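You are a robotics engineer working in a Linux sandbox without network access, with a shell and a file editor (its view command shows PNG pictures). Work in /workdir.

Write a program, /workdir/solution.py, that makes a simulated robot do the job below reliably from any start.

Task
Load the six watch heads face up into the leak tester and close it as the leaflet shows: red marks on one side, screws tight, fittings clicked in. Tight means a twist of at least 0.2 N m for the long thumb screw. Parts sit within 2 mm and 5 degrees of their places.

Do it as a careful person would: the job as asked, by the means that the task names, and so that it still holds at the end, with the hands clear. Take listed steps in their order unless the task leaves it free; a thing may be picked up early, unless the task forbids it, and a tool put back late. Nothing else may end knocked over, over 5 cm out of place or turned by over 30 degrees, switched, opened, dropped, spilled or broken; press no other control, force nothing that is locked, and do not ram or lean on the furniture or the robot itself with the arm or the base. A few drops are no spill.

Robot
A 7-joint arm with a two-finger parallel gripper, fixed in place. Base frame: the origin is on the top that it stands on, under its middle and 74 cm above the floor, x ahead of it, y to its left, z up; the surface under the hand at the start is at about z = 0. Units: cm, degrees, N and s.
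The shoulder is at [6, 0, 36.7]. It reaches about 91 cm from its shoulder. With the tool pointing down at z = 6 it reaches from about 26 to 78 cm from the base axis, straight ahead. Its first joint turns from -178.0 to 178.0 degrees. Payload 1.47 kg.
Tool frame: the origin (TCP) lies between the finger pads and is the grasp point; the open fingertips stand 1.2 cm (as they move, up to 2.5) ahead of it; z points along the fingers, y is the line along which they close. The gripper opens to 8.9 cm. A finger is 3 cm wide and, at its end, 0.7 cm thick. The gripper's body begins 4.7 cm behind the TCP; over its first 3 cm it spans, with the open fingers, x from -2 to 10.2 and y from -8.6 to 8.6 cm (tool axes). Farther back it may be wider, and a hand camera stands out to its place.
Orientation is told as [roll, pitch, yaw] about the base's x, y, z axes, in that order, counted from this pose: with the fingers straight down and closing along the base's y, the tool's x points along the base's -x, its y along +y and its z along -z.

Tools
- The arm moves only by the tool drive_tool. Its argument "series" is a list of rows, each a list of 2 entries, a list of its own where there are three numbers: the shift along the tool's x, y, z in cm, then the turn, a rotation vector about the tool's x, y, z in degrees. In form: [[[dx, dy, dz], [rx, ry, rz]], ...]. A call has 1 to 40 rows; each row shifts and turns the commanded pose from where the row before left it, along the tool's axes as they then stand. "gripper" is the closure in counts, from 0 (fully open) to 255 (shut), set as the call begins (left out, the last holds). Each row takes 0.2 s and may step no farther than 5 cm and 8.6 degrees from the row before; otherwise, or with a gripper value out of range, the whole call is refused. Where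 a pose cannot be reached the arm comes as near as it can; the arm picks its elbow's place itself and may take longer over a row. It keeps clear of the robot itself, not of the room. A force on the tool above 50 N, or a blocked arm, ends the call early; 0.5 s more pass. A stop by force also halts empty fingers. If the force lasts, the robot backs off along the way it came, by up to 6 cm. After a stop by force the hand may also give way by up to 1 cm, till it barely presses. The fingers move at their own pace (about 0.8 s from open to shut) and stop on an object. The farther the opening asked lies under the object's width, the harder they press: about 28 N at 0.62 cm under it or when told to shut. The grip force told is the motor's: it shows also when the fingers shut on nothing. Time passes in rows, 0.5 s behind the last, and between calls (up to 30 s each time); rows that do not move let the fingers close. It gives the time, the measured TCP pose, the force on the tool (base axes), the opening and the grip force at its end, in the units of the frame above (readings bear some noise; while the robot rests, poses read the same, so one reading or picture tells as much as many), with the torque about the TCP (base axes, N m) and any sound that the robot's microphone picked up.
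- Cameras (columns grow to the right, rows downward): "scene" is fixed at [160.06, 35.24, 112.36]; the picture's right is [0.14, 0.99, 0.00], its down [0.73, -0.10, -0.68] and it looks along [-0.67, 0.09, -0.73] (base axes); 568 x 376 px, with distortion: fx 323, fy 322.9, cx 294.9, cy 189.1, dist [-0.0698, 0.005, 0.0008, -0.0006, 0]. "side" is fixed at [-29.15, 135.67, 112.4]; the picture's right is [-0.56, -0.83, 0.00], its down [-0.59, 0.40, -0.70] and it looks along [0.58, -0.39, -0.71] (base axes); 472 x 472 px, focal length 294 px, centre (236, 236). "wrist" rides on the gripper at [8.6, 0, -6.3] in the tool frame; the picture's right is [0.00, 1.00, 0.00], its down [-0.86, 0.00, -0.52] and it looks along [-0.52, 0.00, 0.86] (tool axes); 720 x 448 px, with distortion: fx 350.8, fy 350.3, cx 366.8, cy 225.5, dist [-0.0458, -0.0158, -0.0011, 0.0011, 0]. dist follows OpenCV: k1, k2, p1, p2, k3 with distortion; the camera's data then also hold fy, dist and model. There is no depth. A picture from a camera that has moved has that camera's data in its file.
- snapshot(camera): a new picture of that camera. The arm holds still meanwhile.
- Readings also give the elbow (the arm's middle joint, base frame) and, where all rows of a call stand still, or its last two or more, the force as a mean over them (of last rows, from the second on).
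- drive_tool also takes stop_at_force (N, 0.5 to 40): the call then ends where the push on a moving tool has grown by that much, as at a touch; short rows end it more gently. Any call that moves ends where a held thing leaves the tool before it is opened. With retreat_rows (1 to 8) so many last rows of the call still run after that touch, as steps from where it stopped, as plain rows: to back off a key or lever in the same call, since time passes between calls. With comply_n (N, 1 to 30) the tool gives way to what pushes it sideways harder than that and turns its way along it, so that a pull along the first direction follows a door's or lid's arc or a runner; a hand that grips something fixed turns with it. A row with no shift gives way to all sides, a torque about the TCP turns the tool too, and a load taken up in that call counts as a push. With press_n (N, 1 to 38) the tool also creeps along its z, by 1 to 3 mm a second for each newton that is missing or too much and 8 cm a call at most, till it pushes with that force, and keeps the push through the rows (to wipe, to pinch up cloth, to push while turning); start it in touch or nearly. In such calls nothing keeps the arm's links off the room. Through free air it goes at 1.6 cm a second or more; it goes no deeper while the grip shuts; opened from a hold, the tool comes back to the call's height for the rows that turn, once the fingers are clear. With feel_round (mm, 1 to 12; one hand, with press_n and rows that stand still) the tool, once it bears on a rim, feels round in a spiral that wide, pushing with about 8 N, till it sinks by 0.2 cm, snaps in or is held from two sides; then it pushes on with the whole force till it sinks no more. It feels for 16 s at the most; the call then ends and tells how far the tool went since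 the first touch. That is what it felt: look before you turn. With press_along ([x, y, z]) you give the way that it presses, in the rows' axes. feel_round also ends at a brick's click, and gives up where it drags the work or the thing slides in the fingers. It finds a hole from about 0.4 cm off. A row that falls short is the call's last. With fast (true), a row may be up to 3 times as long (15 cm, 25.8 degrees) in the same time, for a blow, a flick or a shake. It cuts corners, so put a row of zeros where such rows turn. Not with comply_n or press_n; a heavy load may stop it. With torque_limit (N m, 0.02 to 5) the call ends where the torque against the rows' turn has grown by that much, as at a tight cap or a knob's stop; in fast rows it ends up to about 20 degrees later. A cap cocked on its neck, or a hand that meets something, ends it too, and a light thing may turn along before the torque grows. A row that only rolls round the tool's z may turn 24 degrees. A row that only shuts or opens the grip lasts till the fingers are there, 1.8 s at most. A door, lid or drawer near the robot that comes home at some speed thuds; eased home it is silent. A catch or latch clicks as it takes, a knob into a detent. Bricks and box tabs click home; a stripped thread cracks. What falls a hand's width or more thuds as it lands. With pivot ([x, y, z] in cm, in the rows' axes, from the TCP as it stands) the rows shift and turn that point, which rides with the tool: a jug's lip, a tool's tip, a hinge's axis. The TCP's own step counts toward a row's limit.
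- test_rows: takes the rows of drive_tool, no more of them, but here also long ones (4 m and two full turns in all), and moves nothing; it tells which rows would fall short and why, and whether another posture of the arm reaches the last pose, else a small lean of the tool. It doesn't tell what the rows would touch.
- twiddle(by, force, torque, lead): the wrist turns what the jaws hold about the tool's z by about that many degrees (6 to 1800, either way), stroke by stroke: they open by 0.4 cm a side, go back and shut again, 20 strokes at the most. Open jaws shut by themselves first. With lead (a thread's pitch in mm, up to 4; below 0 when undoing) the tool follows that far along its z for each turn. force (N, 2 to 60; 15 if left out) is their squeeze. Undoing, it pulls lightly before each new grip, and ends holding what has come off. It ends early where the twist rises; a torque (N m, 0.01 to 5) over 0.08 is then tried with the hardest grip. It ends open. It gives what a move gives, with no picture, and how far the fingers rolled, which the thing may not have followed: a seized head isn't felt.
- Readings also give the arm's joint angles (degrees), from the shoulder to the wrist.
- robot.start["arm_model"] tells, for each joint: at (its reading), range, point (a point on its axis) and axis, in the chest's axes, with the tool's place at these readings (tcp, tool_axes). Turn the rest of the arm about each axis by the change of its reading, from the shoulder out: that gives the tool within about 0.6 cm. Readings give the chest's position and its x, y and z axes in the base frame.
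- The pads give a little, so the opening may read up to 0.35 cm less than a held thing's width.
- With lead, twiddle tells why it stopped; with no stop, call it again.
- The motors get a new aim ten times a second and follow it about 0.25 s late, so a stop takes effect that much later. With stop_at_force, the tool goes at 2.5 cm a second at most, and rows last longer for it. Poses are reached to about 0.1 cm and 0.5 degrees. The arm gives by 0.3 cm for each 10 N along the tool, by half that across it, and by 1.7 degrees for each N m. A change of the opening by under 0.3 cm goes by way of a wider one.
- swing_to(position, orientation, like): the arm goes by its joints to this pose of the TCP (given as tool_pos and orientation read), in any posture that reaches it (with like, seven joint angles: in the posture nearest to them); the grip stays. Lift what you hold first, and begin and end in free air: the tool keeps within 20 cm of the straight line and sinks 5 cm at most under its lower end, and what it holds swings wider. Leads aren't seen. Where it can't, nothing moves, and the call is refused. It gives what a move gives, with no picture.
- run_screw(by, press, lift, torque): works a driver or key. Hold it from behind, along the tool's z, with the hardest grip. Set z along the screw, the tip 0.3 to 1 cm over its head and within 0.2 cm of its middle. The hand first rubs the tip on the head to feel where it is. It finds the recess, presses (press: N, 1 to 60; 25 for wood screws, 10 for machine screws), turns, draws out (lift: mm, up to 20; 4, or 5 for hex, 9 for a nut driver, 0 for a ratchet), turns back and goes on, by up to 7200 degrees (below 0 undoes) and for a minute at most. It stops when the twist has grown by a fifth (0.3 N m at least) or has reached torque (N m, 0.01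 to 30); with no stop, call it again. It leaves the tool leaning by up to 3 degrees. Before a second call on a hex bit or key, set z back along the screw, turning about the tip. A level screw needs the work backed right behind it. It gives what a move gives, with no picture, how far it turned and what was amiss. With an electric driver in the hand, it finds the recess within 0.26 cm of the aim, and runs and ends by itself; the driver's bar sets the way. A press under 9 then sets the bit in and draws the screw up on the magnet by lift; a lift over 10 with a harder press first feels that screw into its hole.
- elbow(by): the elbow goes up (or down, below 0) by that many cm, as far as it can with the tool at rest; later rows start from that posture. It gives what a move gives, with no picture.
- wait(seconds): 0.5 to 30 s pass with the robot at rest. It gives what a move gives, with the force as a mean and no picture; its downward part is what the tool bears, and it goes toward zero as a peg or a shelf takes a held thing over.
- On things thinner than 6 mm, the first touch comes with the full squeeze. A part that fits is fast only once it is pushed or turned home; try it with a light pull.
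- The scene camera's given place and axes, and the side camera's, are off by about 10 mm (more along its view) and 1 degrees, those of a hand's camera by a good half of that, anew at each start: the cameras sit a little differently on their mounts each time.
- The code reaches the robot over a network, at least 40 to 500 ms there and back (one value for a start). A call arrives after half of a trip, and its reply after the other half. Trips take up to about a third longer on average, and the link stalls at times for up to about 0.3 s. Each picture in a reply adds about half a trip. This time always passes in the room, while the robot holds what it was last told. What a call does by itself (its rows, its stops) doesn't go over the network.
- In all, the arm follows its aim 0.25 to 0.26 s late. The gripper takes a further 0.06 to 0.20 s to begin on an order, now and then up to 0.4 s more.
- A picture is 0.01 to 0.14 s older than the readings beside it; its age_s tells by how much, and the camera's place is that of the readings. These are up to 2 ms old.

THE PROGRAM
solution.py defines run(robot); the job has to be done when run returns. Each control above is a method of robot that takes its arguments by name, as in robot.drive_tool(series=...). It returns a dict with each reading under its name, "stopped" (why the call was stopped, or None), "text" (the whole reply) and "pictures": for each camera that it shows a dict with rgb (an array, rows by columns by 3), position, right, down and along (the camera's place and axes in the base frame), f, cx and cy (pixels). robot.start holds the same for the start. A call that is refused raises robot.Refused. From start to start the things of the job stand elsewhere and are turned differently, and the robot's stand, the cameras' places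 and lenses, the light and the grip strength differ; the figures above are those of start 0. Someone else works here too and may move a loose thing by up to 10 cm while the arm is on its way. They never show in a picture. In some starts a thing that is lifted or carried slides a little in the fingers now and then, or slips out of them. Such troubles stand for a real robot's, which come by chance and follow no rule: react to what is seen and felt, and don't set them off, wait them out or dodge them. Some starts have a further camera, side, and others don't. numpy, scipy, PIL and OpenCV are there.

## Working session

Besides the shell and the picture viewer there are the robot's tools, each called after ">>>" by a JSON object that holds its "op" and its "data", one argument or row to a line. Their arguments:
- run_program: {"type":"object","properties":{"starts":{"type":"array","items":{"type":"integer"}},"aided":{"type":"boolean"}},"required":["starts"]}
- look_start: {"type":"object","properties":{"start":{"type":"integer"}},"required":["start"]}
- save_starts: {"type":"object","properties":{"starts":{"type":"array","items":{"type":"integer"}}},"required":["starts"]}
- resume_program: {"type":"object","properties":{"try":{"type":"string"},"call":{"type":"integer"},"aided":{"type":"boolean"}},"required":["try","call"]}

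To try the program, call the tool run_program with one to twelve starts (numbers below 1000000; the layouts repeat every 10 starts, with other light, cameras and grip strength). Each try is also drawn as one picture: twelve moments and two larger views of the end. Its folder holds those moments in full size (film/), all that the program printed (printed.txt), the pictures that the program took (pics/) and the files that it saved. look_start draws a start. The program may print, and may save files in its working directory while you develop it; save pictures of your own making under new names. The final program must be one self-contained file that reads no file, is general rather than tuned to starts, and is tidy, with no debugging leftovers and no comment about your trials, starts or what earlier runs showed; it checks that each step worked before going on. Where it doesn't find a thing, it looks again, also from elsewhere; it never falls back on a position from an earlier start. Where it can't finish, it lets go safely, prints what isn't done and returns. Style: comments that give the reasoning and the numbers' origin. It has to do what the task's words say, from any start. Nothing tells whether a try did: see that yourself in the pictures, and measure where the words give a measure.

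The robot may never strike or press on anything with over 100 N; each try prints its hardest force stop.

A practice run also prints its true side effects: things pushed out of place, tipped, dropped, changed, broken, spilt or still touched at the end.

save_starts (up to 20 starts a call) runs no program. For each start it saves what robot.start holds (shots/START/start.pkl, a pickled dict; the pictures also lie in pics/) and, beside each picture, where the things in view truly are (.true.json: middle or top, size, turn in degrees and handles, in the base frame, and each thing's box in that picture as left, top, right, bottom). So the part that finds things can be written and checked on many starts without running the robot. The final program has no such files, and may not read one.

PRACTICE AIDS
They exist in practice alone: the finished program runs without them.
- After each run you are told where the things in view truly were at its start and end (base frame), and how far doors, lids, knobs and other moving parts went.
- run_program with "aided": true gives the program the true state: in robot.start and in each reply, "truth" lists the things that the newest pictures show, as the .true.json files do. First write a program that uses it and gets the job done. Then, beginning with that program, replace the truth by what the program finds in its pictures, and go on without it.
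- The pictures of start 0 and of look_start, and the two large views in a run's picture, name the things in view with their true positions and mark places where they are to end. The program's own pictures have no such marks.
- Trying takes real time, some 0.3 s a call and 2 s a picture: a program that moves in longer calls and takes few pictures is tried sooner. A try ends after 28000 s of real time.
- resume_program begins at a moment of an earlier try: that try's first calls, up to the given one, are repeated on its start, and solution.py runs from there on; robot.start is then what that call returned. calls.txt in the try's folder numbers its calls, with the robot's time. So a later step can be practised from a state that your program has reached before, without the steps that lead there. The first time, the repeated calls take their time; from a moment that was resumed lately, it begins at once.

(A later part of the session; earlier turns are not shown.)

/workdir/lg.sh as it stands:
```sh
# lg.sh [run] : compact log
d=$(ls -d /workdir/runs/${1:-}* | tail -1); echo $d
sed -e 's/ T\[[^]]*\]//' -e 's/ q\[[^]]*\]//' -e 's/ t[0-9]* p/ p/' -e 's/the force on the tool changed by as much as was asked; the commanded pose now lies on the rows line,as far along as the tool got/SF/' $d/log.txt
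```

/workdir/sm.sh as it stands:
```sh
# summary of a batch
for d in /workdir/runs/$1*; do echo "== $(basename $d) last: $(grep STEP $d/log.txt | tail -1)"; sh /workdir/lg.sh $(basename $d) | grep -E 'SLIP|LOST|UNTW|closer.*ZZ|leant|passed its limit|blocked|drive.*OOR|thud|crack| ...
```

>>> {"op": "run_program", "data": {
  "starts": [60,61,62,63,64,65,66,67,68,69],
  "aided": true
}}

```text
start 60: the program ran to its end; ended at 1512 s after 539 calls; force stops 0; side effects: none; picture: runs/028_start60/film.png
truly, at the start (base frame, cm): round watch rack middle [86.5, 3.1, 1.8], turned 178.0 degrees; round watch rack middle [72.1, 3.6, 1.8], turned 178.0 degrees; clear chamber tube middle [70.5, -10.9, 3.1], turned 178.0 degrees; blue chamber lid middle [86.1, -11.5, 2.2], turned 178.0 degrees; sealed watch head middle [35.6, 5.9, 1.5], turned -109.0 degrees; sealed watch head middle [28.1, 5.8, 1.5], turned -86.0 degrees; sealed watch head middle [20.6, 5.7, 1.5], turned -63.0 degrees; sealed watch head middle [35.7, -1.1, 1.5], turned -40.0 degrees; sealed watch head middle [28.2, -1.2, 1.5], turned -17.0 degrees; sealed watch head middle [20.7, -1.3, 1.5], turned 6.0 degrees; long thumb screw middle [36.7, -15.8, 4.4], turned -179.0 degrees; long thumb screw middle [31.1, -15.9, 4.4], turned -179.0 degrees; long thumb screw middle [25.5, -16.0, 4.4], turned -179.0 degrees; long thumb screw middle [19.9, -16.0, 4.4], turned -179.0 degrees; pressure gauge middle [28.3, -8.9, 2.4], turned -179.0 degrees; red bleed valve middle [35.8, -8.8, 2.3], turned -179.0 degrees
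truly, at the end (base frame, cm): round watch rack middle [51.0, -9.0, 4.2], turned 180.0 degrees; round watch rack middle [51.0, -9.0, 2.4], turned -180.0 degrees; clear chamber tube middle [50.9, -9.0, 3.7], turned -161.0 degrees; blue chamber lid middle [51.0, -9.0, 7.2], turned -180.0 degrees; sealed watch head middle [48.5, -7.6, 2.0], turned -50.0 degrees; long thumb screw middle [45.6, -14.4, 5.2], turned -163.0 degrees; long thumb screw middle [56.4, -3.6, 5.2], turned 129.0 degrees; long thumb screw middle [45.6, -3.6, 5.2], turned -177.0 degrees; long thumb screw middle [56.4, -14.4, 5.2], turned -176.0 degrees; pressure gauge middle [51.0, -9.0, 9.5], turned -150.0 degrees; red bleed valve middle [55.0, -9.0, 8.9], turned -122.0 degrees; black hand pump middle [47.0, -9.0, 11.4], turned -159.0 degrees; leak tester base middle [51.0, -9.0, 1.2], turned -180.0 degrees; fittings board middle [28.2, -4.5, 3.2], turned -179.0 degrees; leak tester leaflet middle [64.7, -38.2, 13.3], turned 175.0 degrees; chamber parts board middle [79.0, -4.4, 0.3], turned 178.0 degrees
ALL DONE 0

start 61: the program ran to its end; ended at 1434 s after 515 calls; force stops 0; side effects: none; picture: runs/028_start61/film.png
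truly, at the start (base frame, cm): round watch rack middle [-1.4, -47.3, 1.8], turned -6.0 degrees; round watch rack middle [12.9, -48.7, 1.8], turned -6.0 degrees; clear chamber tube middle [15.4, -34.3, 3.1], turned -6.0 degrees; blue chamber lid middle [-0.1, -32.8, 2.2], turned -6.0 degrees; sealed watch head middle [51.6, -51.1, 1.5], turned 67.0 degrees; sealed watch head middle [59.1, -51.5, 1.5], turned 90.0 degrees; sealed watch head middle [66.6, -51.8, 1.5], turned 113.0 degrees; sealed watch head middle [51.9, -44.1, 1.5], turned 136.0 degrees; sealed watch head middle [59.4, -44.5, 1.5], turned 159.0 degrees; sealed watch head middle [66.9, -44.8, 1.5], turned -178.0 degrees; long thumb screw middle [51.8, -29.4, 4.4], turned -3.0 degrees; long thumb screw middle [57.4, -29.6, 4.4], turned -3.0 degrees; long thumb screw middle [63.0, -29.9, 4.4], turned -3.0 degrees; long thumb screw middle [68.6, -30.2, 4.4], turned -3.0 degrees; pressure gauge middle [59.8, -36.8, 2.4], turned -3.0 degrees; red bleed valve middle [52.3, -36.4, 2.3], turned -3.0 degrees
truly, at the end (base frame, cm): round watch rack middle [33.1, -35.4, 4.2], turned 3.0 degrees; round watch rack middle [33.2, -35.4, 2.4], turned 3.0 degrees; clear chamber tube middle [33.1, -35.4, 3.7], turned 9.0 degrees; blue chamber lid middle [33.1, -35.4, 7.2], turned 4.0 degrees; sealed watch head middle [35.7, -36.7, 2.0], turned 111.0 degrees; sealed watch head middle [30.6, -37.0, 3.8], turned 24.0 degrees; sealed watch head middle [32.9, -32.6, 3.8], turned -134.0 degrees; sealed watch head middle [30.9, -37.0, 2.0], turned 59.0 degrees; sealed watch head middle [33.1, -32.5, 2.0], turned 113.0 degrees; sealed watch head middle [35.6, -36.8, 3.8], turned 174.0 degrees; long thumb screw middle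 [38.2, -29.7, 5.2], turned -7.0 degrees; long thumb screw middle [28.0, -41.1, 5.2], turned -102.0 degrees; long thumb screw middle [38.8, -40.5, 5.2], turned -45.0 degrees; long thumb screw middle [27.4, -30.3, 5.2], turned -38.0 degrees; pressure gauge middle [33.1, -35.4, 9.5], turned 11.0 degrees; red bleed valve middle [29.1, -35.7, 8.8], turned -49.0 degrees
ALL DONE 0

start 62: the program ran to its end; ended at 1480 s after 536 calls; force stops 0; side effects: none; picture: runs/028_start62/film.png
truly, at the start (base frame, cm): round watch rack middle [0.7, -46.5, 1.8], turned 1.0 degrees; round watch rack middle [15.1, -46.3, 1.8], turned 1.0 degrees; clear chamber tube middle [15.9, -31.7, 3.1], turned 1.0 degrees; blue chamber lid middle [0.3, -31.9, 2.2], turned 1.0 degrees; sealed watch head middle [51.7, -50.8, 1.5], turned 68.0 degrees; sealed watch head middle [59.2, -51.1, 1.5], turned 91.0 degrees; sealed watch head middle [66.7, -51.4, 1.5], turned 114.0 degrees; sealed watch head middle [52.0, -43.8, 1.5], turned 137.0 degrees; sealed watch head middle [59.5, -44.1, 1.5], turned 160.0 degrees; sealed watch head middle [67.0, -44.4, 1.5], turned -177.0 degrees; long thumb screw middle [51.8, -29.0, 4.4], turned -2.0 degrees; long thumb screw middle [57.4, -29.3, 4.4], turned -2.0 degrees; long thumb screw middle [63.0, -29.5, 4.4], turned -2.0 degrees; long thumb screw middle [68.6, -29.8, 4.4], turned -2.0 degrees; pressure gauge middle [59.9, -36.4, 2.4], turned -2.0 degrees; red bleed valve middle [52.4, -36.1, 2.3], turned -2.0 degrees
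truly, at the end (base frame, cm): round watch rack middle [34.0, -36.0, 4.2], turned 1.0 degrees; round watch rack middle [34.0, -36.0, 2.4], turned 0.0 degrees; clear chamber tube middle [34.0, -36.0, 3.7], turned 0.0 degrees; blue chamber lid middle [34.0, -36.0, 7.2], turned 0.0 degrees; long thumb screw middle [39.4, -30.6, 5.2], turned -6.0 degrees; long thumb screw middle [28.6, -41.4, 5.2], turned -99.0 degrees; long thumb screw middle [39.4, -41.4, 5.2], turned -51.0 degrees; long thumb screw middle [28.6, -30.6, 5.2], turned -42.0 degrees; pressure gauge middle [34.0, -36.0, 9.5], turned 3.0 degrees; red bleed valve middle [30.0, -36.1, 8.9], turned -54.0 degrees; black hand pump middle [38.0, -36.1, 11.4], turned -22.0 degrees; leak tester base middle [34.0, -36.0, 1.2], turned 0.0 degrees; leak tester leaflet middle [41.0, -9.6, 13.3], turned 3.0 degrees; fittings board middle [59.7, -40.9, 3.2], turned -2.0 degrees; chamber parts board middle [7.8, -38.6, 0.3], turned 1.0 degrees
ALL DONE 2

start 63: the program ran to its end; ended at 1460 s after 549 calls; force stops 0; side effects: none; picture: runs/028_start63/film.png
truly, at the start (base frame, cm): round watch rack middle [86.7, 3.6, 1.8], turned 179.0 degrees; round watch rack middle [72.3, 3.9, 1.8], turned 179.0 degrees; clear chamber tube middle [71.0, -10.6, 3.1], turned 179.0 degrees; blue chamber lid middle [86.6, -11.0, 2.2], turned 179.0 degrees; sealed watch head middle [35.0, 5.2, 1.5], turned -110.0 degrees; sealed watch head middle [27.5, 5.2, 1.5], turned -87.0 degrees; sealed watch head middle [20.0, 5.2, 1.5], turned -64.0 degrees; sealed watch head middle [35.0, -1.8, 1.5], turned -41.0 degrees; sealed watch head middle [27.5, -1.8, 1.5], turned -18.0 degrees; sealed watch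 head middle [20.0, -1.8, 1.5], turned 5.0 degrees; long thumb screw middle [35.9, -16.5, 4.4], turned -180.0 degrees; long thumb screw middle [30.3, -16.5, 4.4], turned -180.0 degrees; pressure gauge middle [27.5, -9.5, 2.4], turned -180.0 degrees; red bleed valve middle [35.0, -9.5, 2.3], turned -180.0 degrees; black hand pump middle [20.0, -9.5, 4.8], turned -180.0 degrees; leak tester base middle [51.0, -9.0, 1.2], turned 180.0 degrees
truly, at the end (base frame, cm): round watch rack middle [51.0, -9.0, 4.2], turned 180.0 degrees; round watch rack middle [51.0, -9.0, 2.4], turned 180.0 degrees; clear chamber tube middle [51.0, -9.0, 3.7], turned 167.0 degrees; blue chamber lid middle [51.0, -9.0, 7.2], turned 180.0 degrees; sealed watch head middle [51.0, -11.8, 2.0], turned -180.0 degrees; sealed watch head middle [48.6, -7.4, 3.8], turned -99.0 degrees; sealed watch head middle [53.4, -7.5, 3.8], turned -74.0 degrees; sealed watch head middle [48.5, -7.5, 2.0], turned -40.0 degrees; sealed watch head middle [53.4, -7.5, 2.0], turned 12.0 degrees; sealed watch head middle [51.0, -11.7, 3.8], turned -76.0 degrees; long thumb screw middle [45.6, -14.4, 5.2], turned -165.0 degrees; long thumb screw middle [56.4, -3.6, 5.2], turned 139.0 degrees; long thumb screw middle [45.6, -3.6, 5.2], turned -169.0 degrees; long thumb screw middle [56.4, -14.4, 5.2], turned -174.0 degrees; pressure gauge middle [51.0, -9.0, 9.5], turned -137.0 degrees; red bleed valve middle [55.0, -9.0, 8.8], turned -121.0 degrees
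ALL DONE 2

start 64: the program ran to its end; ended at 1580 s after 537 calls; force stops 0; side effects: none; picture: runs/028_start64/film.png
truly, at the start (base frame, cm): round watch rack middle [87.1, 0.7, 1.8], turned 179.0 degrees; round watch rack middle [72.7, 0.8, 1.8], turned 179.0 degrees; clear chamber tube middle [71.6, -13.8, 3.1], turned 179.0 degrees; blue chamber lid middle [87.2, -13.9, 2.2], turned 179.0 degrees; sealed watch head middle [35.4, 6.2, 1.5], turned -114.0 degrees; sealed watch head middle [27.9, 6.7, 1.5], turned -91.0 degrees; sealed watch head middle [20.4, 7.2, 1.5], turned -68.0 degrees; sealed watch head middle [34.9, -0.8, 1.5], turned -45.0 degrees; sealed watch head middle [27.4, -0.3, 1.5], turned -22.0 degrees; sealed watch head middle [19.9, 0.2, 1.5], turned 1.0 degrees; long thumb screw middle [34.9, -15.5, 4.4], turned 176.0 degrees; long thumb screw middle [29.3, -15.1, 4.4], turned 176.0 degrees; long thumb screw middle [23.7, -14.8, 4.4], turned 176.0 degrees; long thumb screw middle [18.1, -14.4, 4.4], turned 176.0 degrees; pressure gauge middle [26.9, -8.0, 2.4], turned 176.0 degrees; red bleed valve middle [34.4, -8.4, 2.3], turned 176.0 degrees
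truly, at the end (base frame, cm): round watch rack middle [51.0, -9.1, 4.2], turned -180.0 degrees; round watch rack middle [51.0, -9.1, 2.4], turned -180.0 degrees; clear chamber tube middle [51.0, -9.1, 3.7], turned -165.0 degrees; blue chamber lid middle [51.0, -9.0, 7.2], turned -180.0 degrees; sealed watch head middle [50.9, -12.0, 2.0], turned 177.0 degrees; sealed watch head middle [48.6, -7.7, 3.8], turned -110.0 degrees; long thumb screw middle [45.6, -14.5, 5.2], turned -169.0 degrees; long thumb screw middle [56.4, -3.6, 5.2], turned 136.0 degrees; long thumb screw middle [45.6, -3.7, 5.2], turned -179.0 degrees; long thumb screw middle [56.4, -14.4, 5.2], turned -177.0 degrees; pressure gauge middle [51.0, -9.0, 9.5], turned 178.0 degrees; red bleed valve middle [55.0, -9.0, 8.8], turned -134.0 degrees; black hand pump middle [47.0, -9.0, 11.4], turned 177.0 degrees; leak tester base middle [51.0, -9.0, 1.2], turned -180.0 degrees; leak tester leaflet middle [52.7, -39.6, 13.3], turned -171.0 degrees; fittings board middle [27.2, -3.4, 3.2], turned 176.0 degrees
ALL DONE 2

start 65: the program ran to its end; ended at 1540 s after 506 calls; force stops 0; side effects: none; picture: runs/028_start65/film.png
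truly, at the start (base frame, cm): round watch rack middle [45.8, -61.4, 1.8], turned 93.0 degrees; round watch rack middle [45.1, -47.0, 1.8], turned 93.0 degrees; clear chamber tube middle [30.5, -46.7, 3.1], turned 93.0 degrees; blue chamber lid middle [31.2, -62.3, 2.2], turned 93.0 degrees; sealed watch head middle [51.8, -8.9, 1.5], turned 162.0 degrees; sealed watch head middle [51.5, -1.4, 1.5], turned -175.0 degrees; sealed watch head middle [51.2, 6.0, 1.5], turned -152.0 degrees; sealed watch head middle [44.8, -9.2, 1.5], turned -129.0 degrees; sealed watch head middle [44.5, -1.7, 1.5], turned -106.0 degrees; sealed watch head middle [44.2, 5.8, 1.5], turned -83.0 degrees; long thumb screw middle [30.2, -10.8, 4.4], turned 92.0 degrees; long thumb screw middle [29.9, -5.2, 4.4], turned 92.0 degrees; long thumb screw middle [29.7, 0.4, 4.4], turned 92.0 degrees; long thumb screw middle [29.4, 6.0, 4.4], turned 92.0 degrees; pressure gauge middle [36.8, -2.1, 2.4], turned 92.0 degrees; red bleed valve middle [37.1, -9.6, 2.3], turned 92.0 degrees
truly, at the end (base frame, cm): round watch rack middle [36.0, -25.9, 4.2], turned 90.0 degrees; round watch rack middle [36.0, -26.0, 2.4], turned 90.0 degrees; clear chamber tube middle [36.0, -25.9, 3.7], turned 133.0 degrees; blue chamber lid middle [36.0, -25.9, 7.2], turned 90.0 degrees; sealed watch head middle [37.4, -28.5, 2.0], turned 142.0 degrees; sealed watch head middle [33.2, -26.0, 3.8], turned 155.0 degrees; sealed watch head middle [33.1, -26.0, 2.0], turned -149.0 degrees; long thumb screw middle [30.5, -20.6, 5.2], turned 38.0 degrees; long thumb screw middle [41.3, -31.4, 5.2], turned -17.0 degrees; long thumb screw middle [41.3, -20.6, 5.2], turned 33.0 degrees; long thumb screw middle [30.5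, -31.4, 5.2], turned 8.0 degrees; pressure gauge middle [36.0, -25.9, 9.5], turned 23.0 degrees; red bleed valve middle [36.0, -29.9, 8.9], turned 33.0 degrees; black hand pump middle [36.0, -21.9, 11.4], turned 42.0 degrees; leak tester base middle [35.9, -26.0, 1.2], turned 90.0 degrees; fittings board middle [41.3, -1.9, 3.2], turned 92.0 degrees
ALL DONE 0

start 66: the program ran to its end; ended at 320 s after 193 calls; force stops 0; side effects: none; picture: runs/028_start66/film.png
truly, at the start (base frame, cm): round watch rack middle [84.9, 1.5, 1.8], turned -178.0 degrees; round watch rack middle [70.5, 1.0, 1.8], turned -178.0 degrees; clear chamber tube middle [70.0, -13.6, 3.1], turned -178.0 degrees; blue chamber lid middle [85.6, -13.1, 2.2], turned -178.0 degrees; sealed watch head middle [35.0, 5.2, 1.5], turned -110.0 degrees; sealed watch head middle [27.5, 5.2, 1.5], turned -87.0 degrees; sealed watch head middle [20.0, 5.2, 1.5], turned -64.0 degrees; sealed watch head middle [35.0, -1.8, 1.5], turned -41.0 degrees; sealed watch head middle [27.5, -1.8, 1.5], turned -18.0 degrees; sealed watch head middle [20.0, -1.8, 1.5], turned 5.0 degrees; long thumb screw middle [35.9, -16.5, 4.4], turned -180.0 degrees; long thumb screw middle [30.3, -16.5, 4.4], turned -180.0 degrees; long thumb screw middle [24.7, -16.5, 4.4], turned -180.0 degrees; long thumb screw middle [19.1, -16.5, 4.4], turned -180.0 degrees; pressure gauge middle [27.5, -9.5, 2.4], turned -180.0 degrees; red bleed valve middle [35.0, -9.5, 2.3], turned -180.0 degrees
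truly, at the end (base frame, cm): round watch rack middle [69.9, -5.9, 5.0], turned -173.0 degrees; round watch rack middle [51.0, -9.0, 2.4], turned -180.0 degrees; clear chamber tube middle [70.0, -13.6, 3.1], turned -178.0 degrees; blue chamber lid middle [85.6, -13.1, 2.2], turned -178.0 degrees; sealed watch head middle [51.1, -11.9, 2.0], turned 180.0 degrees; sealed watch head middle [27.5, 5.2, 1.5], turned -87.0 degrees; sealed watch head middle [20.0, 5.2, 1.5], turned -64.0 degrees; sealed watch head middle [48.6, -7.6, 2.0], turned -50.0 degrees; sealed watch head middle [53.6, -7.6, 2.0], turned 13.0 degrees; sealed watch head middle [20.0, -1.8, 1.5], turned 5.0 degrees; long thumb screw middle [35.9, -16.5, 4.4], turned 180.0 degrees; long thumb screw middle [30.3, -16.5, 4.4], turned 180.0 degrees; long thumb screw middle [24.7, -16.5, 4.4], turned 180.0 degrees; long thumb screw middle [19.1, -16.5, 4.4], turned 180.0 degrees; pressure gauge middle [27.5, -9.5, 2.4], turned 180.0 degrees; red bleed valve middle [35.0, -9.5, 2.3], turned 180.0 degrees
Traceback (most recent call last):
  File "solution.py", line 1508, in install
    insert(holder.frame @ seat)
    ~~~~~~^^^^^^^^^^^^^^^^^^^^^
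  File "solution.py", line 1531, in insert
    goal = self.bring(goal, entry, self.base)
  File "solution.py", line 1389, in bring
    self.travel(raised(tool, entry + 1.5))
    ~~~~~~~~~~~^^^^^^^^^^^^^^^^^^^^^^^^^^^
  File "solution.py", line 1034, in travel
    self.check_held(way)
    ~~~~~~~~~~~~~~~^^^^^
  File "solution.py", line 1052, in check_held
    raise Lost(self.held, places)
<run_path>.Lost: the watch rack keeps getting away

During handling of the above exception, another exception occurred:

Traceback (most recent call last):
  File "solution.py", line 1769, in run
    steps[k][1]()
    ~~~~~~~~~~~^^
  File "solution.py", line 1683, in <lambda>
    ("the upper rack and its three heads", lambda: self.load_rack(FLOOR + RACK_STEP)),
                                                   ~~~~~~~~~~~~~~^^^^^^^^^^^^^^^^^^^
  File "solution.py", line 1552, in load_rack
    rack = self.stack(self.next_part(RACK), pose(UP * level), 0.7)
  File "solution.py", line 1541, in stack
    return self.install(part, self.base, seat, insert)
           ~~~~~~~~~~~~^^^^^^^^^^^^^^^^^^^^^^^^^^^^^^^
  File "solution.py", line 1517, in install
    part.frame, part.fitted = self.hunt(part.kind, lost.places, part), False
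                              ~~~~~~~~~^^^^^^^^^^^^^^^^^^^^^^^^^^^^^^
  File "solution.py", line 1176, in hunt
    closer = self.views_of(carry(fit.frame, UP * kind.rings[0] / 2), 22)
  File "solution.py", line 1071, in views_of
    views.append(self.look_from(tool))
                 ~~~~~~~~~~~~~~^^^^^^
  File "solution.py", line 1059, in look_from
    self.travel(tool)
    ~~~~~~~~~~~^^^^^^
  File "solution.py", line 1040, in travel
    raise Trouble("the hand was stopped on its way")
<run_path>.Trouble: the hand was stopped on its way
 ~~~~~^^^^^^
  File "solution.py", line 1040, in travel
    raise Trouble("the hand was stopped on its way")
<run_path>.Trouble: the hand was stopped on its way

start 67: the program ran to its end; ended at 1398 s after 523 calls; force stops 0; side effects: none; picture: runs/028_start67/film.png
truly, at the start (base frame, cm): round watch rack middle [76.0, -9.8, 1.8], turned 139.0 degrees; round watch rack middle [65.1, -0.4, 1.8], turned 139.0 degrees; clear chamber tube middle [54.8, -10.8, 3.1], turned 139.0 degrees; blue chamber lid middle [66.6, -21.0, 2.2], turned 139.0 degrees; sealed watch head middle [40.7, 31.8, 1.5], turned -155.0 degrees; sealed watch head middle [35.4, 37.1, 1.5], turned -132.0 degrees; sealed watch head middle [30.1, 42.4, 1.5], turned -109.0 degrees; sealed watch head middle [35.7, 26.9, 1.5], turned -86.0 degrees; sealed watch head middle [30.4, 32.2, 1.5], turned -63.0 degrees; sealed watch head middle [25.1, 37.5, 1.5], turned -40.0 degrees; long thumb screw middle [26.0, 15.8, 4.4], turned 135.0 degrees; long thumb screw middle [22.0, 19.8, 4.4], turned 135.0 degrees; long thumb screw middle [18.0, 23.8, 4.4], turned 135.0 degrees; long thumb screw middle [14.1, 27.7, 4.4], turned 135.0 degrees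; pressure gauge middle [25.0, 26.7, 2.4], turned 135.0 degrees; red bleed valve middle [30.3, 21.4, 2.3], turned 135.0 degrees
truly, at the end (base frame, cm): round watch rack middle [43.9, 7.0, 4.2], turned 135.0 degrees; round watch rack middle [43.8, 7.0, 2.4], turned 135.0 degrees; clear chamber tube middle [43.9, 7.0, 3.7], turned 175.0 degrees; blue chamber lid middle [43.8, 7.1, 7.2], turned 135.0 degrees; sealed watch head middle [41.8, 4.9, 2.0], turned -150.0 degrees; sealed watch head middle [43.2, 9.8, 3.8], turned -107.0 degrees; sealed watch head middle [46.7, 6.3, 3.8], turned 175.0 degrees; sealed watch head middle [43.1, 9.7, 2.0], turned -50.0 degrees; sealed watch head middle [46.7, 6.3, 2.0], turned -128.0 degrees; sealed watch head middle [41.8, 5.1, 3.8], turned -27.0 degrees; long thumb screw middle [36.2, 7.1, 5.2], turned 103.0 degrees; long thumb screw middle [51.4, 7.0, 5.2], turned 19.0 degrees; long thumb screw middle [43.8, 14.7, 5.2], turned 82.0 degrees; long thumb screw middle [43.8, -0.6, 5.2], turned 43.0 degrees; pressure gauge middle [43.8, 7.1, 9.5], turned 60.0 degrees; red bleed valve middle [46.7, 4.2, 8.9], turned 67.0 degrees
ALL DONE 1

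start 68: the program ran to its end; ended at 1468 s after 545 calls; force stops 0; side effects: none; picture: runs/028_start68/film.png
truly, at the start (base frame, cm): round watch rack middle [86.4, 3.3, 1.8], turned -179.0 degrees; round watch rack middle [72.0, 3.1, 1.8], turned -179.0 degrees; clear chamber tube middle [71.2, -11.5, 3.1], turned -179.0 degrees; blue chamber lid middle [86.8, -11.3, 2.2], turned -179.0 degrees; sealed watch head middle [34.1, 6.5, 1.5], turned -105.0 degrees; sealed watch head middle [26.6, 5.9, 1.5], turned -82.0 degrees; sealed watch head middle [19.2, 5.3, 1.5], turned -59.0 degrees; sealed watch head middle [34.7, -0.4, 1.5], turned -36.0 degrees; sealed watch head middle [27.2, -1.1, 1.5], turned -13.0 degrees; sealed watch head middle [19.7, -1.7, 1.5], turned 10.0 degrees; long thumb screw middle [36.8, -15.0, 4.4], turned -175.0 degrees; pressure gauge middle [27.9, -8.7, 2.4], turned -175.0 degrees; red bleed valve middle [35.3, -8.1, 2.3], turned -175.0 degrees; black hand pump middle [20.4, -9.4, 4.8], turned -175.0 degrees; leak tester base middle [51.0, -9.0, 1.2], turned 180.0 degrees; leak tester leaflet middle [41.7, -38.9, 13.3], turned 179.0 degrees
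truly, at the end (base frame, cm): round watch rack middle [50.9, -9.0, 4.2], turned -178.0 degrees; round watch rack middle [51.0, -9.0, 2.4], turned -180.0 degrees; clear chamber tube middle [51.0, -9.0, 3.7], turned -166.0 degrees; blue chamber lid middle [51.0, -8.9, 7.2], turned 180.0 degrees; long thumb screw middle [45.5, -14.4, 5.2], turned -161.0 degrees; long thumb screw middle [56.4, -3.6, 5.2], turned 143.0 degrees; long thumb screw middle [45.6, -3.6, 5.2], turned -173.0 degrees; long thumb screw middle [56.3, -14.4, 5.2], turned -168.0 degrees; pressure gauge middle [51.0, -8.9, 9.5], turned -156.0 degrees; red bleed valve middle [55.0, -8.9, 8.8], turned -115.0 degrees; black hand pump middle [47.0, -8.9, 11.4], turned -155.0 degrees; leak tester base middle [51.0, -9.0, 1.2], turned 180.0 degrees; fittings board middle [27.5, -4.2, 3.2], turned -175.0 degrees; leak tester leaflet middle [41.7, -38.9, 13.3], turned 179.0 degrees; chamber parts board middle [79.3, -4.6, 0.3], turned -179.0 degrees
ALL DONE 2

start 69: the program ran to its end; ended at 1531 s after 527 calls; force stops 0; side effects: none; picture: runs/028_start69/film.png
truly, at the start (base frame, cm): round watch rack middle [83.6, 2.0, 1.8], turned -170.0 degrees; round watch rack middle [69.4, -0.6, 1.8], turned -170.0 degrees; clear chamber tube middle [71.0, -15.1, 3.1], turned -170.0 degrees; blue chamber lid middle [86.4, -12.3, 2.2], turned -170.0 degrees; sealed watch head middle [36.1, 6.7, 1.5], turned -110.0 degrees; sealed watch head middle [28.6, 6.7, 1.5], turned -87.0 degrees; sealed watch head middle [21.1, 6.6, 1.5], turned -64.0 degrees; sealed watch head middle [36.2, -0.3, 1.5], turned -41.0 degrees; sealed watch head middle [28.7, -0.3, 1.5], turned -18.0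 degrees; sealed watch head middle [21.2, -0.4, 1.5], turned 5.0 degrees; long thumb screw middle [37.1, -15.0, 4.4], turned -180.0 degrees; long thumb screw middle [31.5, -15.0, 4.4], turned -180.0 degrees; long thumb screw middle [25.9, -15.1, 4.4], turned -180.0 degrees; pressure gauge middle [28.7, -8.0, 2.4], turned -180.0 degrees; red bleed valve middle [36.2, -8.0, 2.3], turned -180.0 degrees; black hand pump middle [21.2, -8.1, 4.8], turned -180.0 degrees
truly, at the end (base frame, cm): round watch rack middle [51.1, -9.0, 4.2], turned 180.0 degrees; round watch rack middle [51.0, -9.1, 2.4], turned 179.0 degrees; clear chamber tube middle [51.0, -9.1, 3.7], turned -162.0 degrees; blue chamber lid middle [51.0, -9.1, 7.2], turned 179.0 degrees; sealed watch head middle [51.1, -11.9, 2.0], turned 179.0 degrees; sealed watch head middle [48.6, -7.6, 2.0], turned -51.0 degrees; long thumb screw middle [45.5, -14.4, 5.2], turned -164.0 degrees; long thumb screw middle [56.4, -3.8, 5.2], turned 81.0 degrees; long thumb screw middle [45.6, -3.6, 5.2], turned 176.0 degrees; long thumb screw middle [56.3, -14.6, 5.2], turned -171.0 degrees; pressure gauge middle [51.0, -9.1, 9.5], turned -170.0 degrees; red bleed valve middle [55.0, -9.1, 8.9], turned -111.0 degrees; black hand pump middle [47.0, -9.1, 11.4], turned -158.0 degrees; leak tester base middle [51.0, -9.1, 1.2], turned 179.0 degrees; leak tester leaflet middle [48.3, -38.0, 13.3], turned -176.0 degrees; fittings board middle [28.7, -3.5, 3.2], turned -180.0 degrees
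ALL DONE 0
```

```bash
cd /workdir && sh sm.sh 028; sh lg.sh 028_start66 | tail -70 | cut -c1-260
```

```text
== 028_start60 last: # === STEP 10 the gauge call 513
== 028_start61 last: # === STEP 10 the gauge call 489
== 028_start62 last: # === STEP 10 the gauge call 491
# SLIP pressure gauge [[ 59.89, -36.36,   0.  ])]
# LOST pressure gauge
== 028_start63 last: # === STEP 10 the gauge call 523
# UNTWIST [-6.7, 12.7, 25.9, 149.8, 162.5, -19.4, -154.6]
# LOST chamber tube
== 028_start64 last: # === STEP 10 the gauge call 511
# LOST watch head
# UNTWIST [67.5, 20.4, -63.5, 153.9, -130.9, -24.2, 119.0]
== 028_start65 last: # === STEP 10 the gauge call 481
== 028_start66 last:     ("the upper rack and its three heads", lambda: self.load_rack(FLOOR + RACK_STEP)),
# SLIP watch rack [[84.99,  1.53,  0.  ]), [75.01, -3.13,  0.  ]), [61.37, -7.31,  0.  ])]
# LOST watch rack
186 drive {n21} p[19.13,-8.14,20.36] o[0.2,15.0,-134.7] F[0.1,-0.7,0.1] w8.84 OOR: row 14 (row 14: the arm would meet the robots body; short by 2.3 cm and 7.0 degrees)
# UNTWIST [-10.4, -109.0, -66.7, 181.2, -54.2, 99.4, -51.5]
187 drive {n4} p[19.09,-8.17,20.45] o[0.0,15.0,-134.8] F[-0.5,0.0,-0.3] w8.84 OOR: row 1 (row 1: the arm would meet the robots body; short by 3.7 cm and 0.0 degrees)
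189 drive {n19} p[17.82,-9.55,26.87] o[0.0,10.1,-129.5] F[0.2,0.2,0.1] w8.84 OOR: row 12 (row 12: the arm would meet the robots body; short by 0.6 cm and 2.0 degrees)
    raise Trouble("the hand was stopped on its way")
<run_path>.Trouble: the hand was stopped on its way
191 drive {n4} p[17.93,-9.63,27.0] o[0.0,10.1,-129.5] F[-0.4,0.1,0.0] w8.84 OOR: row 1 (row 1: the arm would meet the robots body; short by 3.2 cm and 0.0 degrees)
== 028_start67 last: # === STEP 10 the gauge call 498
# LOST watch rack
== 028_start68 last: # === STEP 10 the gauge call 514
# SLIP chamber tube [[ 71.23, -11.46,   0.  ]), [ 61.12, -10.13,   0.  ])]
# LOST chamber tube
== 028_start69 last: # === STEP 10 the gauge call 501
172 elbow {by: 20} p[51.76,-8.61,15.36] o[-0.1,14.9,134.1] F[0.3,-0.4,0.5] w8.84 OOR: row 1
173 snap
# closer <[51.86 -9.05  2.37] y115.3 l17.1 m0.43 n360>
174 drive {n11} p[28.48,-6.28,23.33] o[0.1,15.1,-164.1] F[-0.1,0.7,0.8] w8.84 
175 elbow {by: 20} p[28.49,-6.29,23.32] o[0.1,15.0,-164.1] F[1.2,0.0,0.5] w8.84 OOR: row 1
176 snap
177 drive {n12} p[27.55,-8.96,23.41] o[-0.1,14.9,126.0] F[-0.4,0.1,0.6] w8.84 
178 elbow {by: 20} p[27.54,-8.95,23.39] o[0.0,14.9,126.0] F[0.7,0.4,0.2] w8.84 OOR: row 1
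179 snap
# hunt watch rack [26.05 -6.95  0.  ] <[49.65 -9.05  2.8 ] y110.5 l2.8 m0.61 n137> <[ 7.03 -0.37  9.5 ] y104.6 l9.4 m0.80 n51> <[ 7.13 -0.44  9.19] y9.6 l13.6 m0.69 n61>
180 drive {n13} p[49.13,-9.21,15.78] o[-0.1,14.7,-156.7] F[-0.8,0.2,-0.3] w8.84 
181 elbow {by: 20} p[49.11,-9.2,15.79] o[-0.1,14.8,-156.7] F[1.1,-0.7,0.0] w8.84 OOR: row 1
182 snap
183 drive {n12} p[49.24,-8.57,15.79] o[-0.1,15.0,133.5] F[-0.3,-0.5,-0.7] w8.84 
184 elbow {by: 20} p[49.29,-8.58,15.73] o[0.0,15.0,133.4] F[-0.2,0.4,0.2] w8.84 OOR: row 1
185 snap
# closer <[49.46 -9.09  2.63] y109.2 l1.9 m0.20 n402>
186 drive {n21} p[19.13,-8.14,20.36] o[0.2,15.0,-134.7] F[0.1,-0.7,0.1] w8.84 OOR: row 14 (row 14: the arm would meet the robots body; short by 2.3 cm and 7.0 degrees)
# UNTWIST [-10.4, -109.0, -66.7, 181.2, -54.2, 99.4, -51.5]
187 drive {n4} p[19.09,-8.17,20.45] o[0.0,15.0,-134.8] F[-0.5,0.0,-0.3] w8.84 OOR: row 1 (row 1: the arm would meet the robots body; short by 3.7 cm and 0.0 degrees)
188 swing {} p[43.26,-23.32,35.96] o[0.0,-0.1,148.0] F[0.5,0.2,-0.5] w8.84 
189 drive {n19} p[17.82,-9.55,26.87] o[0.0,10.1,-129.5] F[0.2,0.2,0.1] w8.84 OOR: row 12 (row 12: the arm would meet the robots body; short by 0.6 cm and 2.0 degrees)
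Traceback (most recent call last):
  File "solution.py", line 1508, in install
    insert(holder.frame @ seat)
    ~~~~~~^^^^^^^^^^^^^^^^^^^^^
  File "solution.py", line 1531, in insert
    goal = self.bring(goal, entry, self.base)
  File "solution.py", line 1389, in bring
    self.travel(raised(tool, entry + 1.5))
    ~~~~~~~~~~~^^^^^^^^^^^^^^^^^^^^^^^^^^^
  File "solution.py", line 1034, in travel
    self.check_held(way)
    ~~~~~~~~~~~~~~~^^^^^
  File "solution.py", line 1052, in check_held
    raise Lost(self.held, places)
<run_path>.Lost: the watch rack keeps getting away

During handling of the above exception, another exception occurred:

Traceback (most recent call last):
  File "solution.py", line 1769, in run
    steps[k][1]()
    ~~~~~~~~~~~^^
  File "solution.py", line 1683, in <lambda>
    ("the upper rack and its three heads", lambda: self.load_rack(FLOOR + RACK_STEP)),
                                                   ~~~~~~~~~~~~~~^^^^^^^^^^^^^^^^^^^
  File "solution.py", line 1552, in load_rack
    rack = self.stack(self.next_part(RACK), pose(UP * level), 0.7)
  File "solution.py", line 1541, in stack
    return self.install(part, self.base, seat, insert)
           ~~~~~~~~~~~~^^^^^^^^^^^^^^^^^^^^^^^^^^^^^^^
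  File "solution.py", line 1517, in install
    part.frame, part.fitted = self.hunt(part.kind, lost.places, part), False
                              ~~~~~~~~~^^^^^^^^^^^^^^^^^^^^^^^^^^^^^^
  File "solution.py", line 1176, in hunt
    closer = self.views_of(carry(fit.frame, UP * kind.rings[0] / 2), 22)
  File "solution.py", line 1071, in views_of
    views.append(self.look_from(tool))
                 ~~~~~~~~~~~~~~^^^^^^
  File "solution.py", line 1059, in look_from
    self.travel(tool)
    ~~~~~~~~~~~^^^^^^
  File "solution.py", line 1040, in travel
    raise Trouble("the hand was stopped on its way")
<run_path>.Trouble: the hand was stopped on its way

190 snap
191 drive {n4} p[17.93,-9.63,27.0] o[0.0,10.1,-129.5] F[-0.4,0.1,0.0] w8.84 OOR: row 1 (row 1: the arm would meet the robots body; short by 3.2 cm and 0.0 degrees)
192 snap
```

View /workdir/runs/028_start66/film.png

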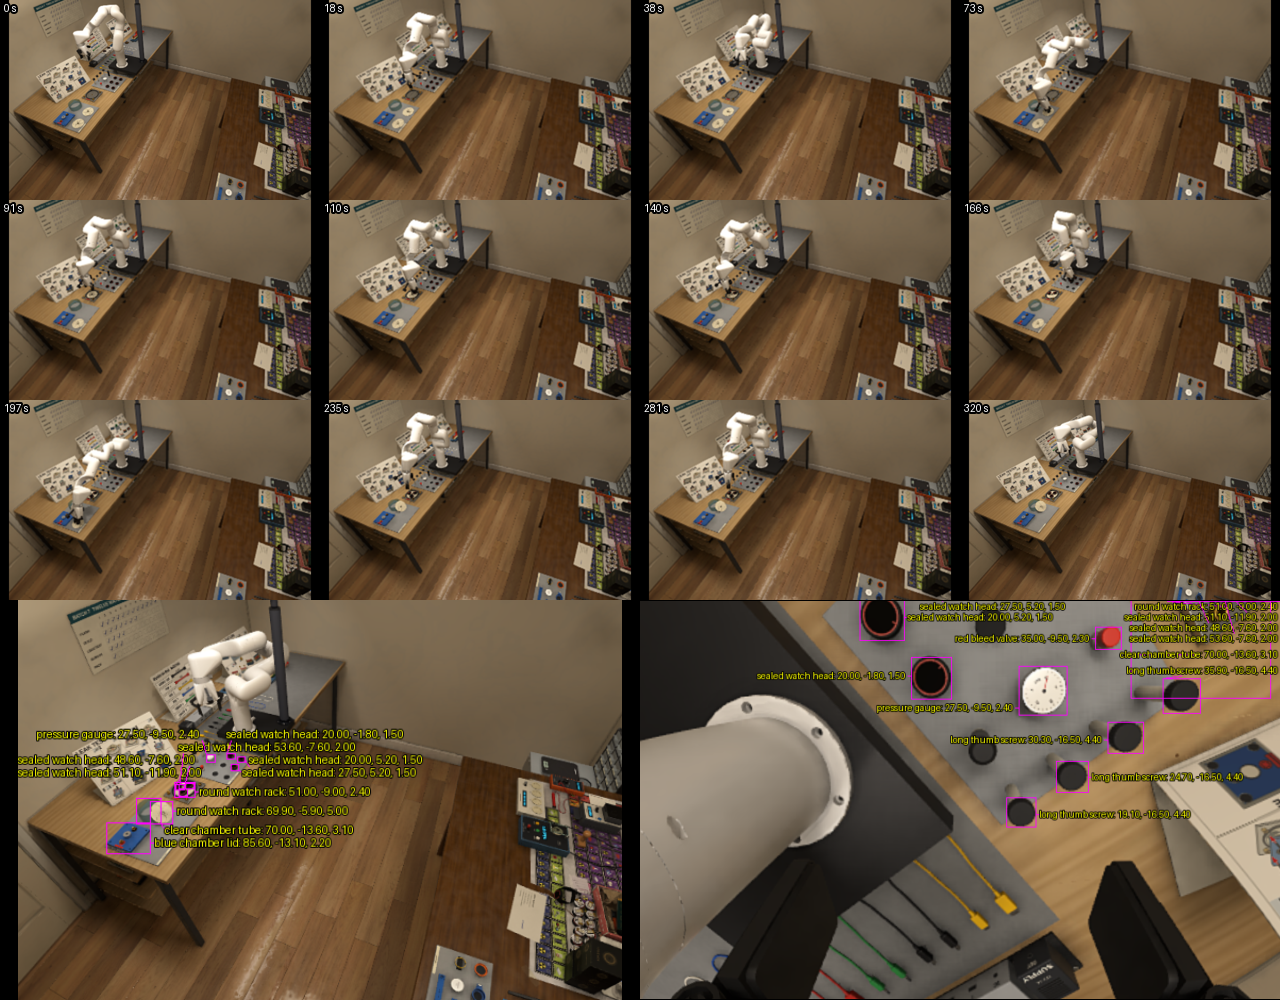

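```bash
cd /workdir && sh lg.sh 028_start66 | grep -n -A60 'SLIP' | cut -c1-240 | head -75; cat sv.py
```

```text
199:# SLIP watch rack [array([84.99,  1.53,  0.  ]), array([75.01, -3.13,  0.  ]), array([61.37, -7.31,  0.  ])]
200-# LOST watch rack
201-128 drive {n1,g173} p[59.39,-7.83,10.88] o[0.0,24.7,171.1] F[-0.6,-0.3,0.7] w2.88 
202-129 drive {n3} p[59.33,-7.83,13.42] o[0.0,24.7,171.1] F[-0.4,-0.3,-0.1] w2.88 
203-130 drive {n2} p[59.33,-7.8,17.38] o[0.0,24.8,171.1] F[0.5,1.6,-0.8] w2.88 
204-131 drive {n1,g0} p[59.35,-7.79,17.34] o[0.0,24.8,171.1] F[0.2,-0.1,-0.4] w8.84 
205-132 drive {n10} p[83.25,0.27,18.59] o[0.0,24.8,-143.8] F[0.2,0.1,0.3] w8.84 
206-133 elbow {by: 20} p[83.23,0.32,18.52] o[0.1,24.9,-143.8] F[-0.2,-0.5,0.0] w8.84 OOR: row 1
207-134 snap
208-#T round watch rack [69.9, -5.9, 5.0] yaw -173.0 tilt 48 z [-0.4, 10.4]
209-135 drive {n12} p[83.28,2.71,18.53] o[-0.2,25.1,146.1] F[0.1,-0.6,0.9] w8.84 
210-136 elbow {by: 20} p[83.25,2.64,18.51] o[0.0,25.2,146.0] F[0.6,0.3,-0.3] w8.84 OOR: row 1
211-137 snap
212-# hunt watch rack [84.99  1.53  0.  ] <[49.26 -9.76 -0.02] y33.4 l2.7 m1.00 n30> <[55.04 -7.43  4.51] y44.7 l2.6 m1.00 n26>
213-138 drive {n13} p[48.63,-9.82,12.96] o[0.2,14.7,-157.6] F[-0.2,0.7,-0.8] w8.84 
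214-139 elbow {by: 20} p[48.65,-9.82,12.97] o[0.2,14.7,-157.6] F[-0.1,0.3,-0.1] w8.84 OOR: row 1
215-140 snap
216-141 drive {n12} p[49.02,-9.47,13.01] o[-0.5,14.9,132.0] F[0.1,0.6,-0.7] w8.84 
217-142 elbow {by: 20} p[49.02,-9.46,13.01] o[-0.5,14.9,132.1] F[-0.7,-0.2,0.5] w8.84 OOR: row 1
218-143 snap
219-# closer <[49.26 -9.76 -0.02] y33.4 l2.7 m0.00 n0>
220-144 drive {n13} p[54.57,-7.73,17.51] o[0.3,15.0,-153.8] F[0.4,-0.5,0.4] w8.84 
221-145 snap
222-146 drive {n12} p[54.69,-7.06,17.53] o[0.0,15.2,136.4] F[-0.6,0.5,0.0] w8.84 
223-147 elbow {by: 20} p[54.69,-7.06,17.53] o[0.0,15.2,136.4] F[0.3,-0.3,0.1] w8.84 OOR: row 1
224-148 snap
225-# closer <[55.06 -7.47  4.21] y48.5 l6.5 m0.15 n431>
226-149 drive {n13} p[76.02,-2.56,18.49] o[0.1,14.8,-147.7] F[0.5,0.1,-0.1] w8.84 
227-150 snap
228-151 drive {n12} p[75.93,-3.82,18.56] o[0.1,15.0,142.4] F[0.4,0.7,-0.5] w8.84 
229-152 snap
230-# hunt watch rack [75.01 -3.13  0.  ] <[52.92 -8.69  2.8 ] y37.8 l3.1 m0.80 n65> <[54.82 -8.34  4.26] y28.2 l5.8 m0.77 n60>
231-153 drive {n11} p[52.35,-8.85,15.83] o[0.1,14.7,-155.6] F[-0.2,-0.4,0.7] w8.84 
232-154 elbow {by: 20} p[52.36,-8.84,15.82] o[0.1,14.7,-155.6] F[-0.2,-0.2,0.3] w8.84 OOR: row 1
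233-155 snap
234-156 drive {n12} p[52.46,-8.29,15.77] o[0.0,15.2,134.5] F[0.1,0.1,0.4] w8.84 
235-157 elbow {by: 20} p[52.46,-8.3,15.77] o[0.0,15.2,134.5] F[-0.3,0.2,0.1] w8.84 OOR: row 1
236-158 snap
237-# closer <[52.85 -8.47  2.7 ] y33.8 l10.2 m0.18 n416>
238-159 drive {n12} p[54.29,-8.54,17.16] o[-0.2,14.9,-154.6] F[0.2,-0.4,0.4] w8.84 
239-160 snap
240-161 drive {n12} p[54.4,-7.91,17.2] o[0.0,14.9,135.3] F[0.3,0.2,0.4] w8.84 
241-162 snap
242-# closer <[54.99 -8.38  4.52] y31.6 l10.2 m0.15 n428>
243-163 drive {n13} p[62.4,-6.75,18.54] o[0.1,14.9,-152.8] F[-0.1,0.8,0.6] w8.84 
244-164 elbow {by: 20} p[62.4,-6.75,18.53] o[0.1,14.9,-152.3] F[0.5,-0.1,0.1] w8.84 OOR: row 1
245-165 snap
246-166 drive {n12} p[62.16,-8.03,18.57] o[0.0,15.3,137.7] F[-0.1,0.0,0.3] w8.84 
247-167 snap
248-# hunt watch rack [61.37 -7.31  0.  ] <[52.14 -8.97  2.45] y112.7 l4.7 m0.46 n355> <[52.1  -8.99  2.5 ] y59.0 l3.0 m0.46 n363> <[52.12 -8.99  2.5 ] y58.3 l3.2 m0.45 n366>
249-168 drive {n12} p[51.6,-9.22,15.37] o[-0.1,14.9,-155.8] F[0.1,-0.5,1.4] w8.84 
250-169 elbow {by: 20} p[51.61,-9.22,15.38] o[-0.1,14.9,-155.9] F[0.1,-0.1,1.3] w8.84 OOR: row 1
251-170 snap
252-171 drive {n12} p[51.76,-8.61,15.36] o[-0.1,14.9,134.1] F[0.0,-0.3,-0.8] w8.84 
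253-172 elbow {by: 20} p[51.76,-8.61,15.36] o[-0.1,14.9,134.1] F[0.3,-0.4,0.5] w8.84 OOR: row 1
254-173 snap
255-# closer <[51.86 -9.05  2.37] y115.3 l17.1 m0.43 n360>
256-174 drive {n11} p[28.48,-6.28,23.33] o[0.1,15.1,-164.1] F[-0.1,0.7,0.8] w8.84 
257-175 elbow {by: 20} p[28.49,-6.29,23.32] o[0.1,15.0,-164.1] F[1.2,0.0,0.5] w8.84 OOR: row 1
258-176 snap
259-177 drive {n12} p[27.55,-8.96,23.41] o[-0.1,14.9,126.0] F[-0.4,0.1,0.6] w8.84 
import sys,pickle,cv2,numpy as np,glob
# sv.py run cols scale crop(l,t,r,b or -) numbers...
d=sorted(glob.glob('/workdir/runs/%s*'%sys.argv[1]))[-1]; cols=int(sys.argv[2]); sc=float(sys.argv[3]); crop=sys.argv[4]
ims=[]
for n in sys.argv[5:]:
    im=pickle.load(open(f'{d}/s{int(n):04d}.pkl','rb'))['pic']['rgb'][:,:,::-1]
    if crop!='-':
        l,t,r,b=map(int,crop.split(',')); im=im[t:b,l:r]
    im=cv2.resize(im,None,fx=sc,fy=sc,interpolation=cv2.INTER_CUBIC if sc>1 else cv2.INTER_AREA).copy()
    cv2.putText(im,n,(4,16),0,.55,(0,255,255),2); ims.append(im)
while len(ims)%cols: ims.append(ims[0]*0)
cv2.imwrite('/workdir/v/m.png',np.vstack([np.hstack(ims[i:i+cols]) for i in range(0,len(ims),cols)]))
```

```bash
cd /workdir && python3 sv.py 028_start66 2 1 - 134 137 150 152 165 167; sh lg.sh 028_start66 | sed -n 186,200p | cut -c1-220
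```

```text
# closer <[53.6  -7.57  1.5 ] y60.2 l1.7 m0.96 n280>
# pocket <[53.6  -7.57  1.5 ] y60.2 l1.7 m0.96 n280> [ 0.06 -0.08  0.  ]
# === STEP 3 the upper rack and its three heads call 119
# plan watch rack 29.35 [ 1.11 78.8   4.18  0.   25.   -9.23]
120 drive {n13} p[84.8,1.54,10.14] o[-0.1,24.8,172.1] F[0.2,-0.2,-0.2] w8.87 
121 snap
# spot watch rack <[84.93  1.54  0.6 ] y61.8 l0.0 m0.93 n210> [-0.    0.03  0.  ]
122 drive {n1,g173} p[84.8,1.56,10.16] o[-0.2,24.8,172.1] F[-0.4,-0.5,-0.1] w2.85 
123 drive {n1,sf6} p[84.86,1.65,6.68] o[-0.2,24.9,172.1] F[-0.5,0.2,-0.3] w2.85 
124 drive {n7,sf6} p[84.74,1.63,4.18] o[-0.2,24.8,172.1] F[0.3,0.7,0.0] w2.85 
125 drive {n1,g255} p[84.74,1.63,4.18] o[-0.2,24.9,172.1] F[0.0,-0.4,0.3] w1.54 
126 drive {n2} p[84.72,1.67,5.66] o[-0.2,24.8,172.1] F[0.1,0.9,-0.6] w1.54 
127 drive {n14} p[59.19,-8.09,10.84] o[0.2,24.6,170.7] F[-0.3,-1.4,-0.3] w0.01 stopped in row 11: the held thing left the tool; the commanded pose is now the measured one
# SLIP watch rack [array([84.99,  1.53,  0.  ]), array([75.01, -3.13,  0.  ]), array([61.37, -7.31,  0.  ])]
# LOST watch rack
```

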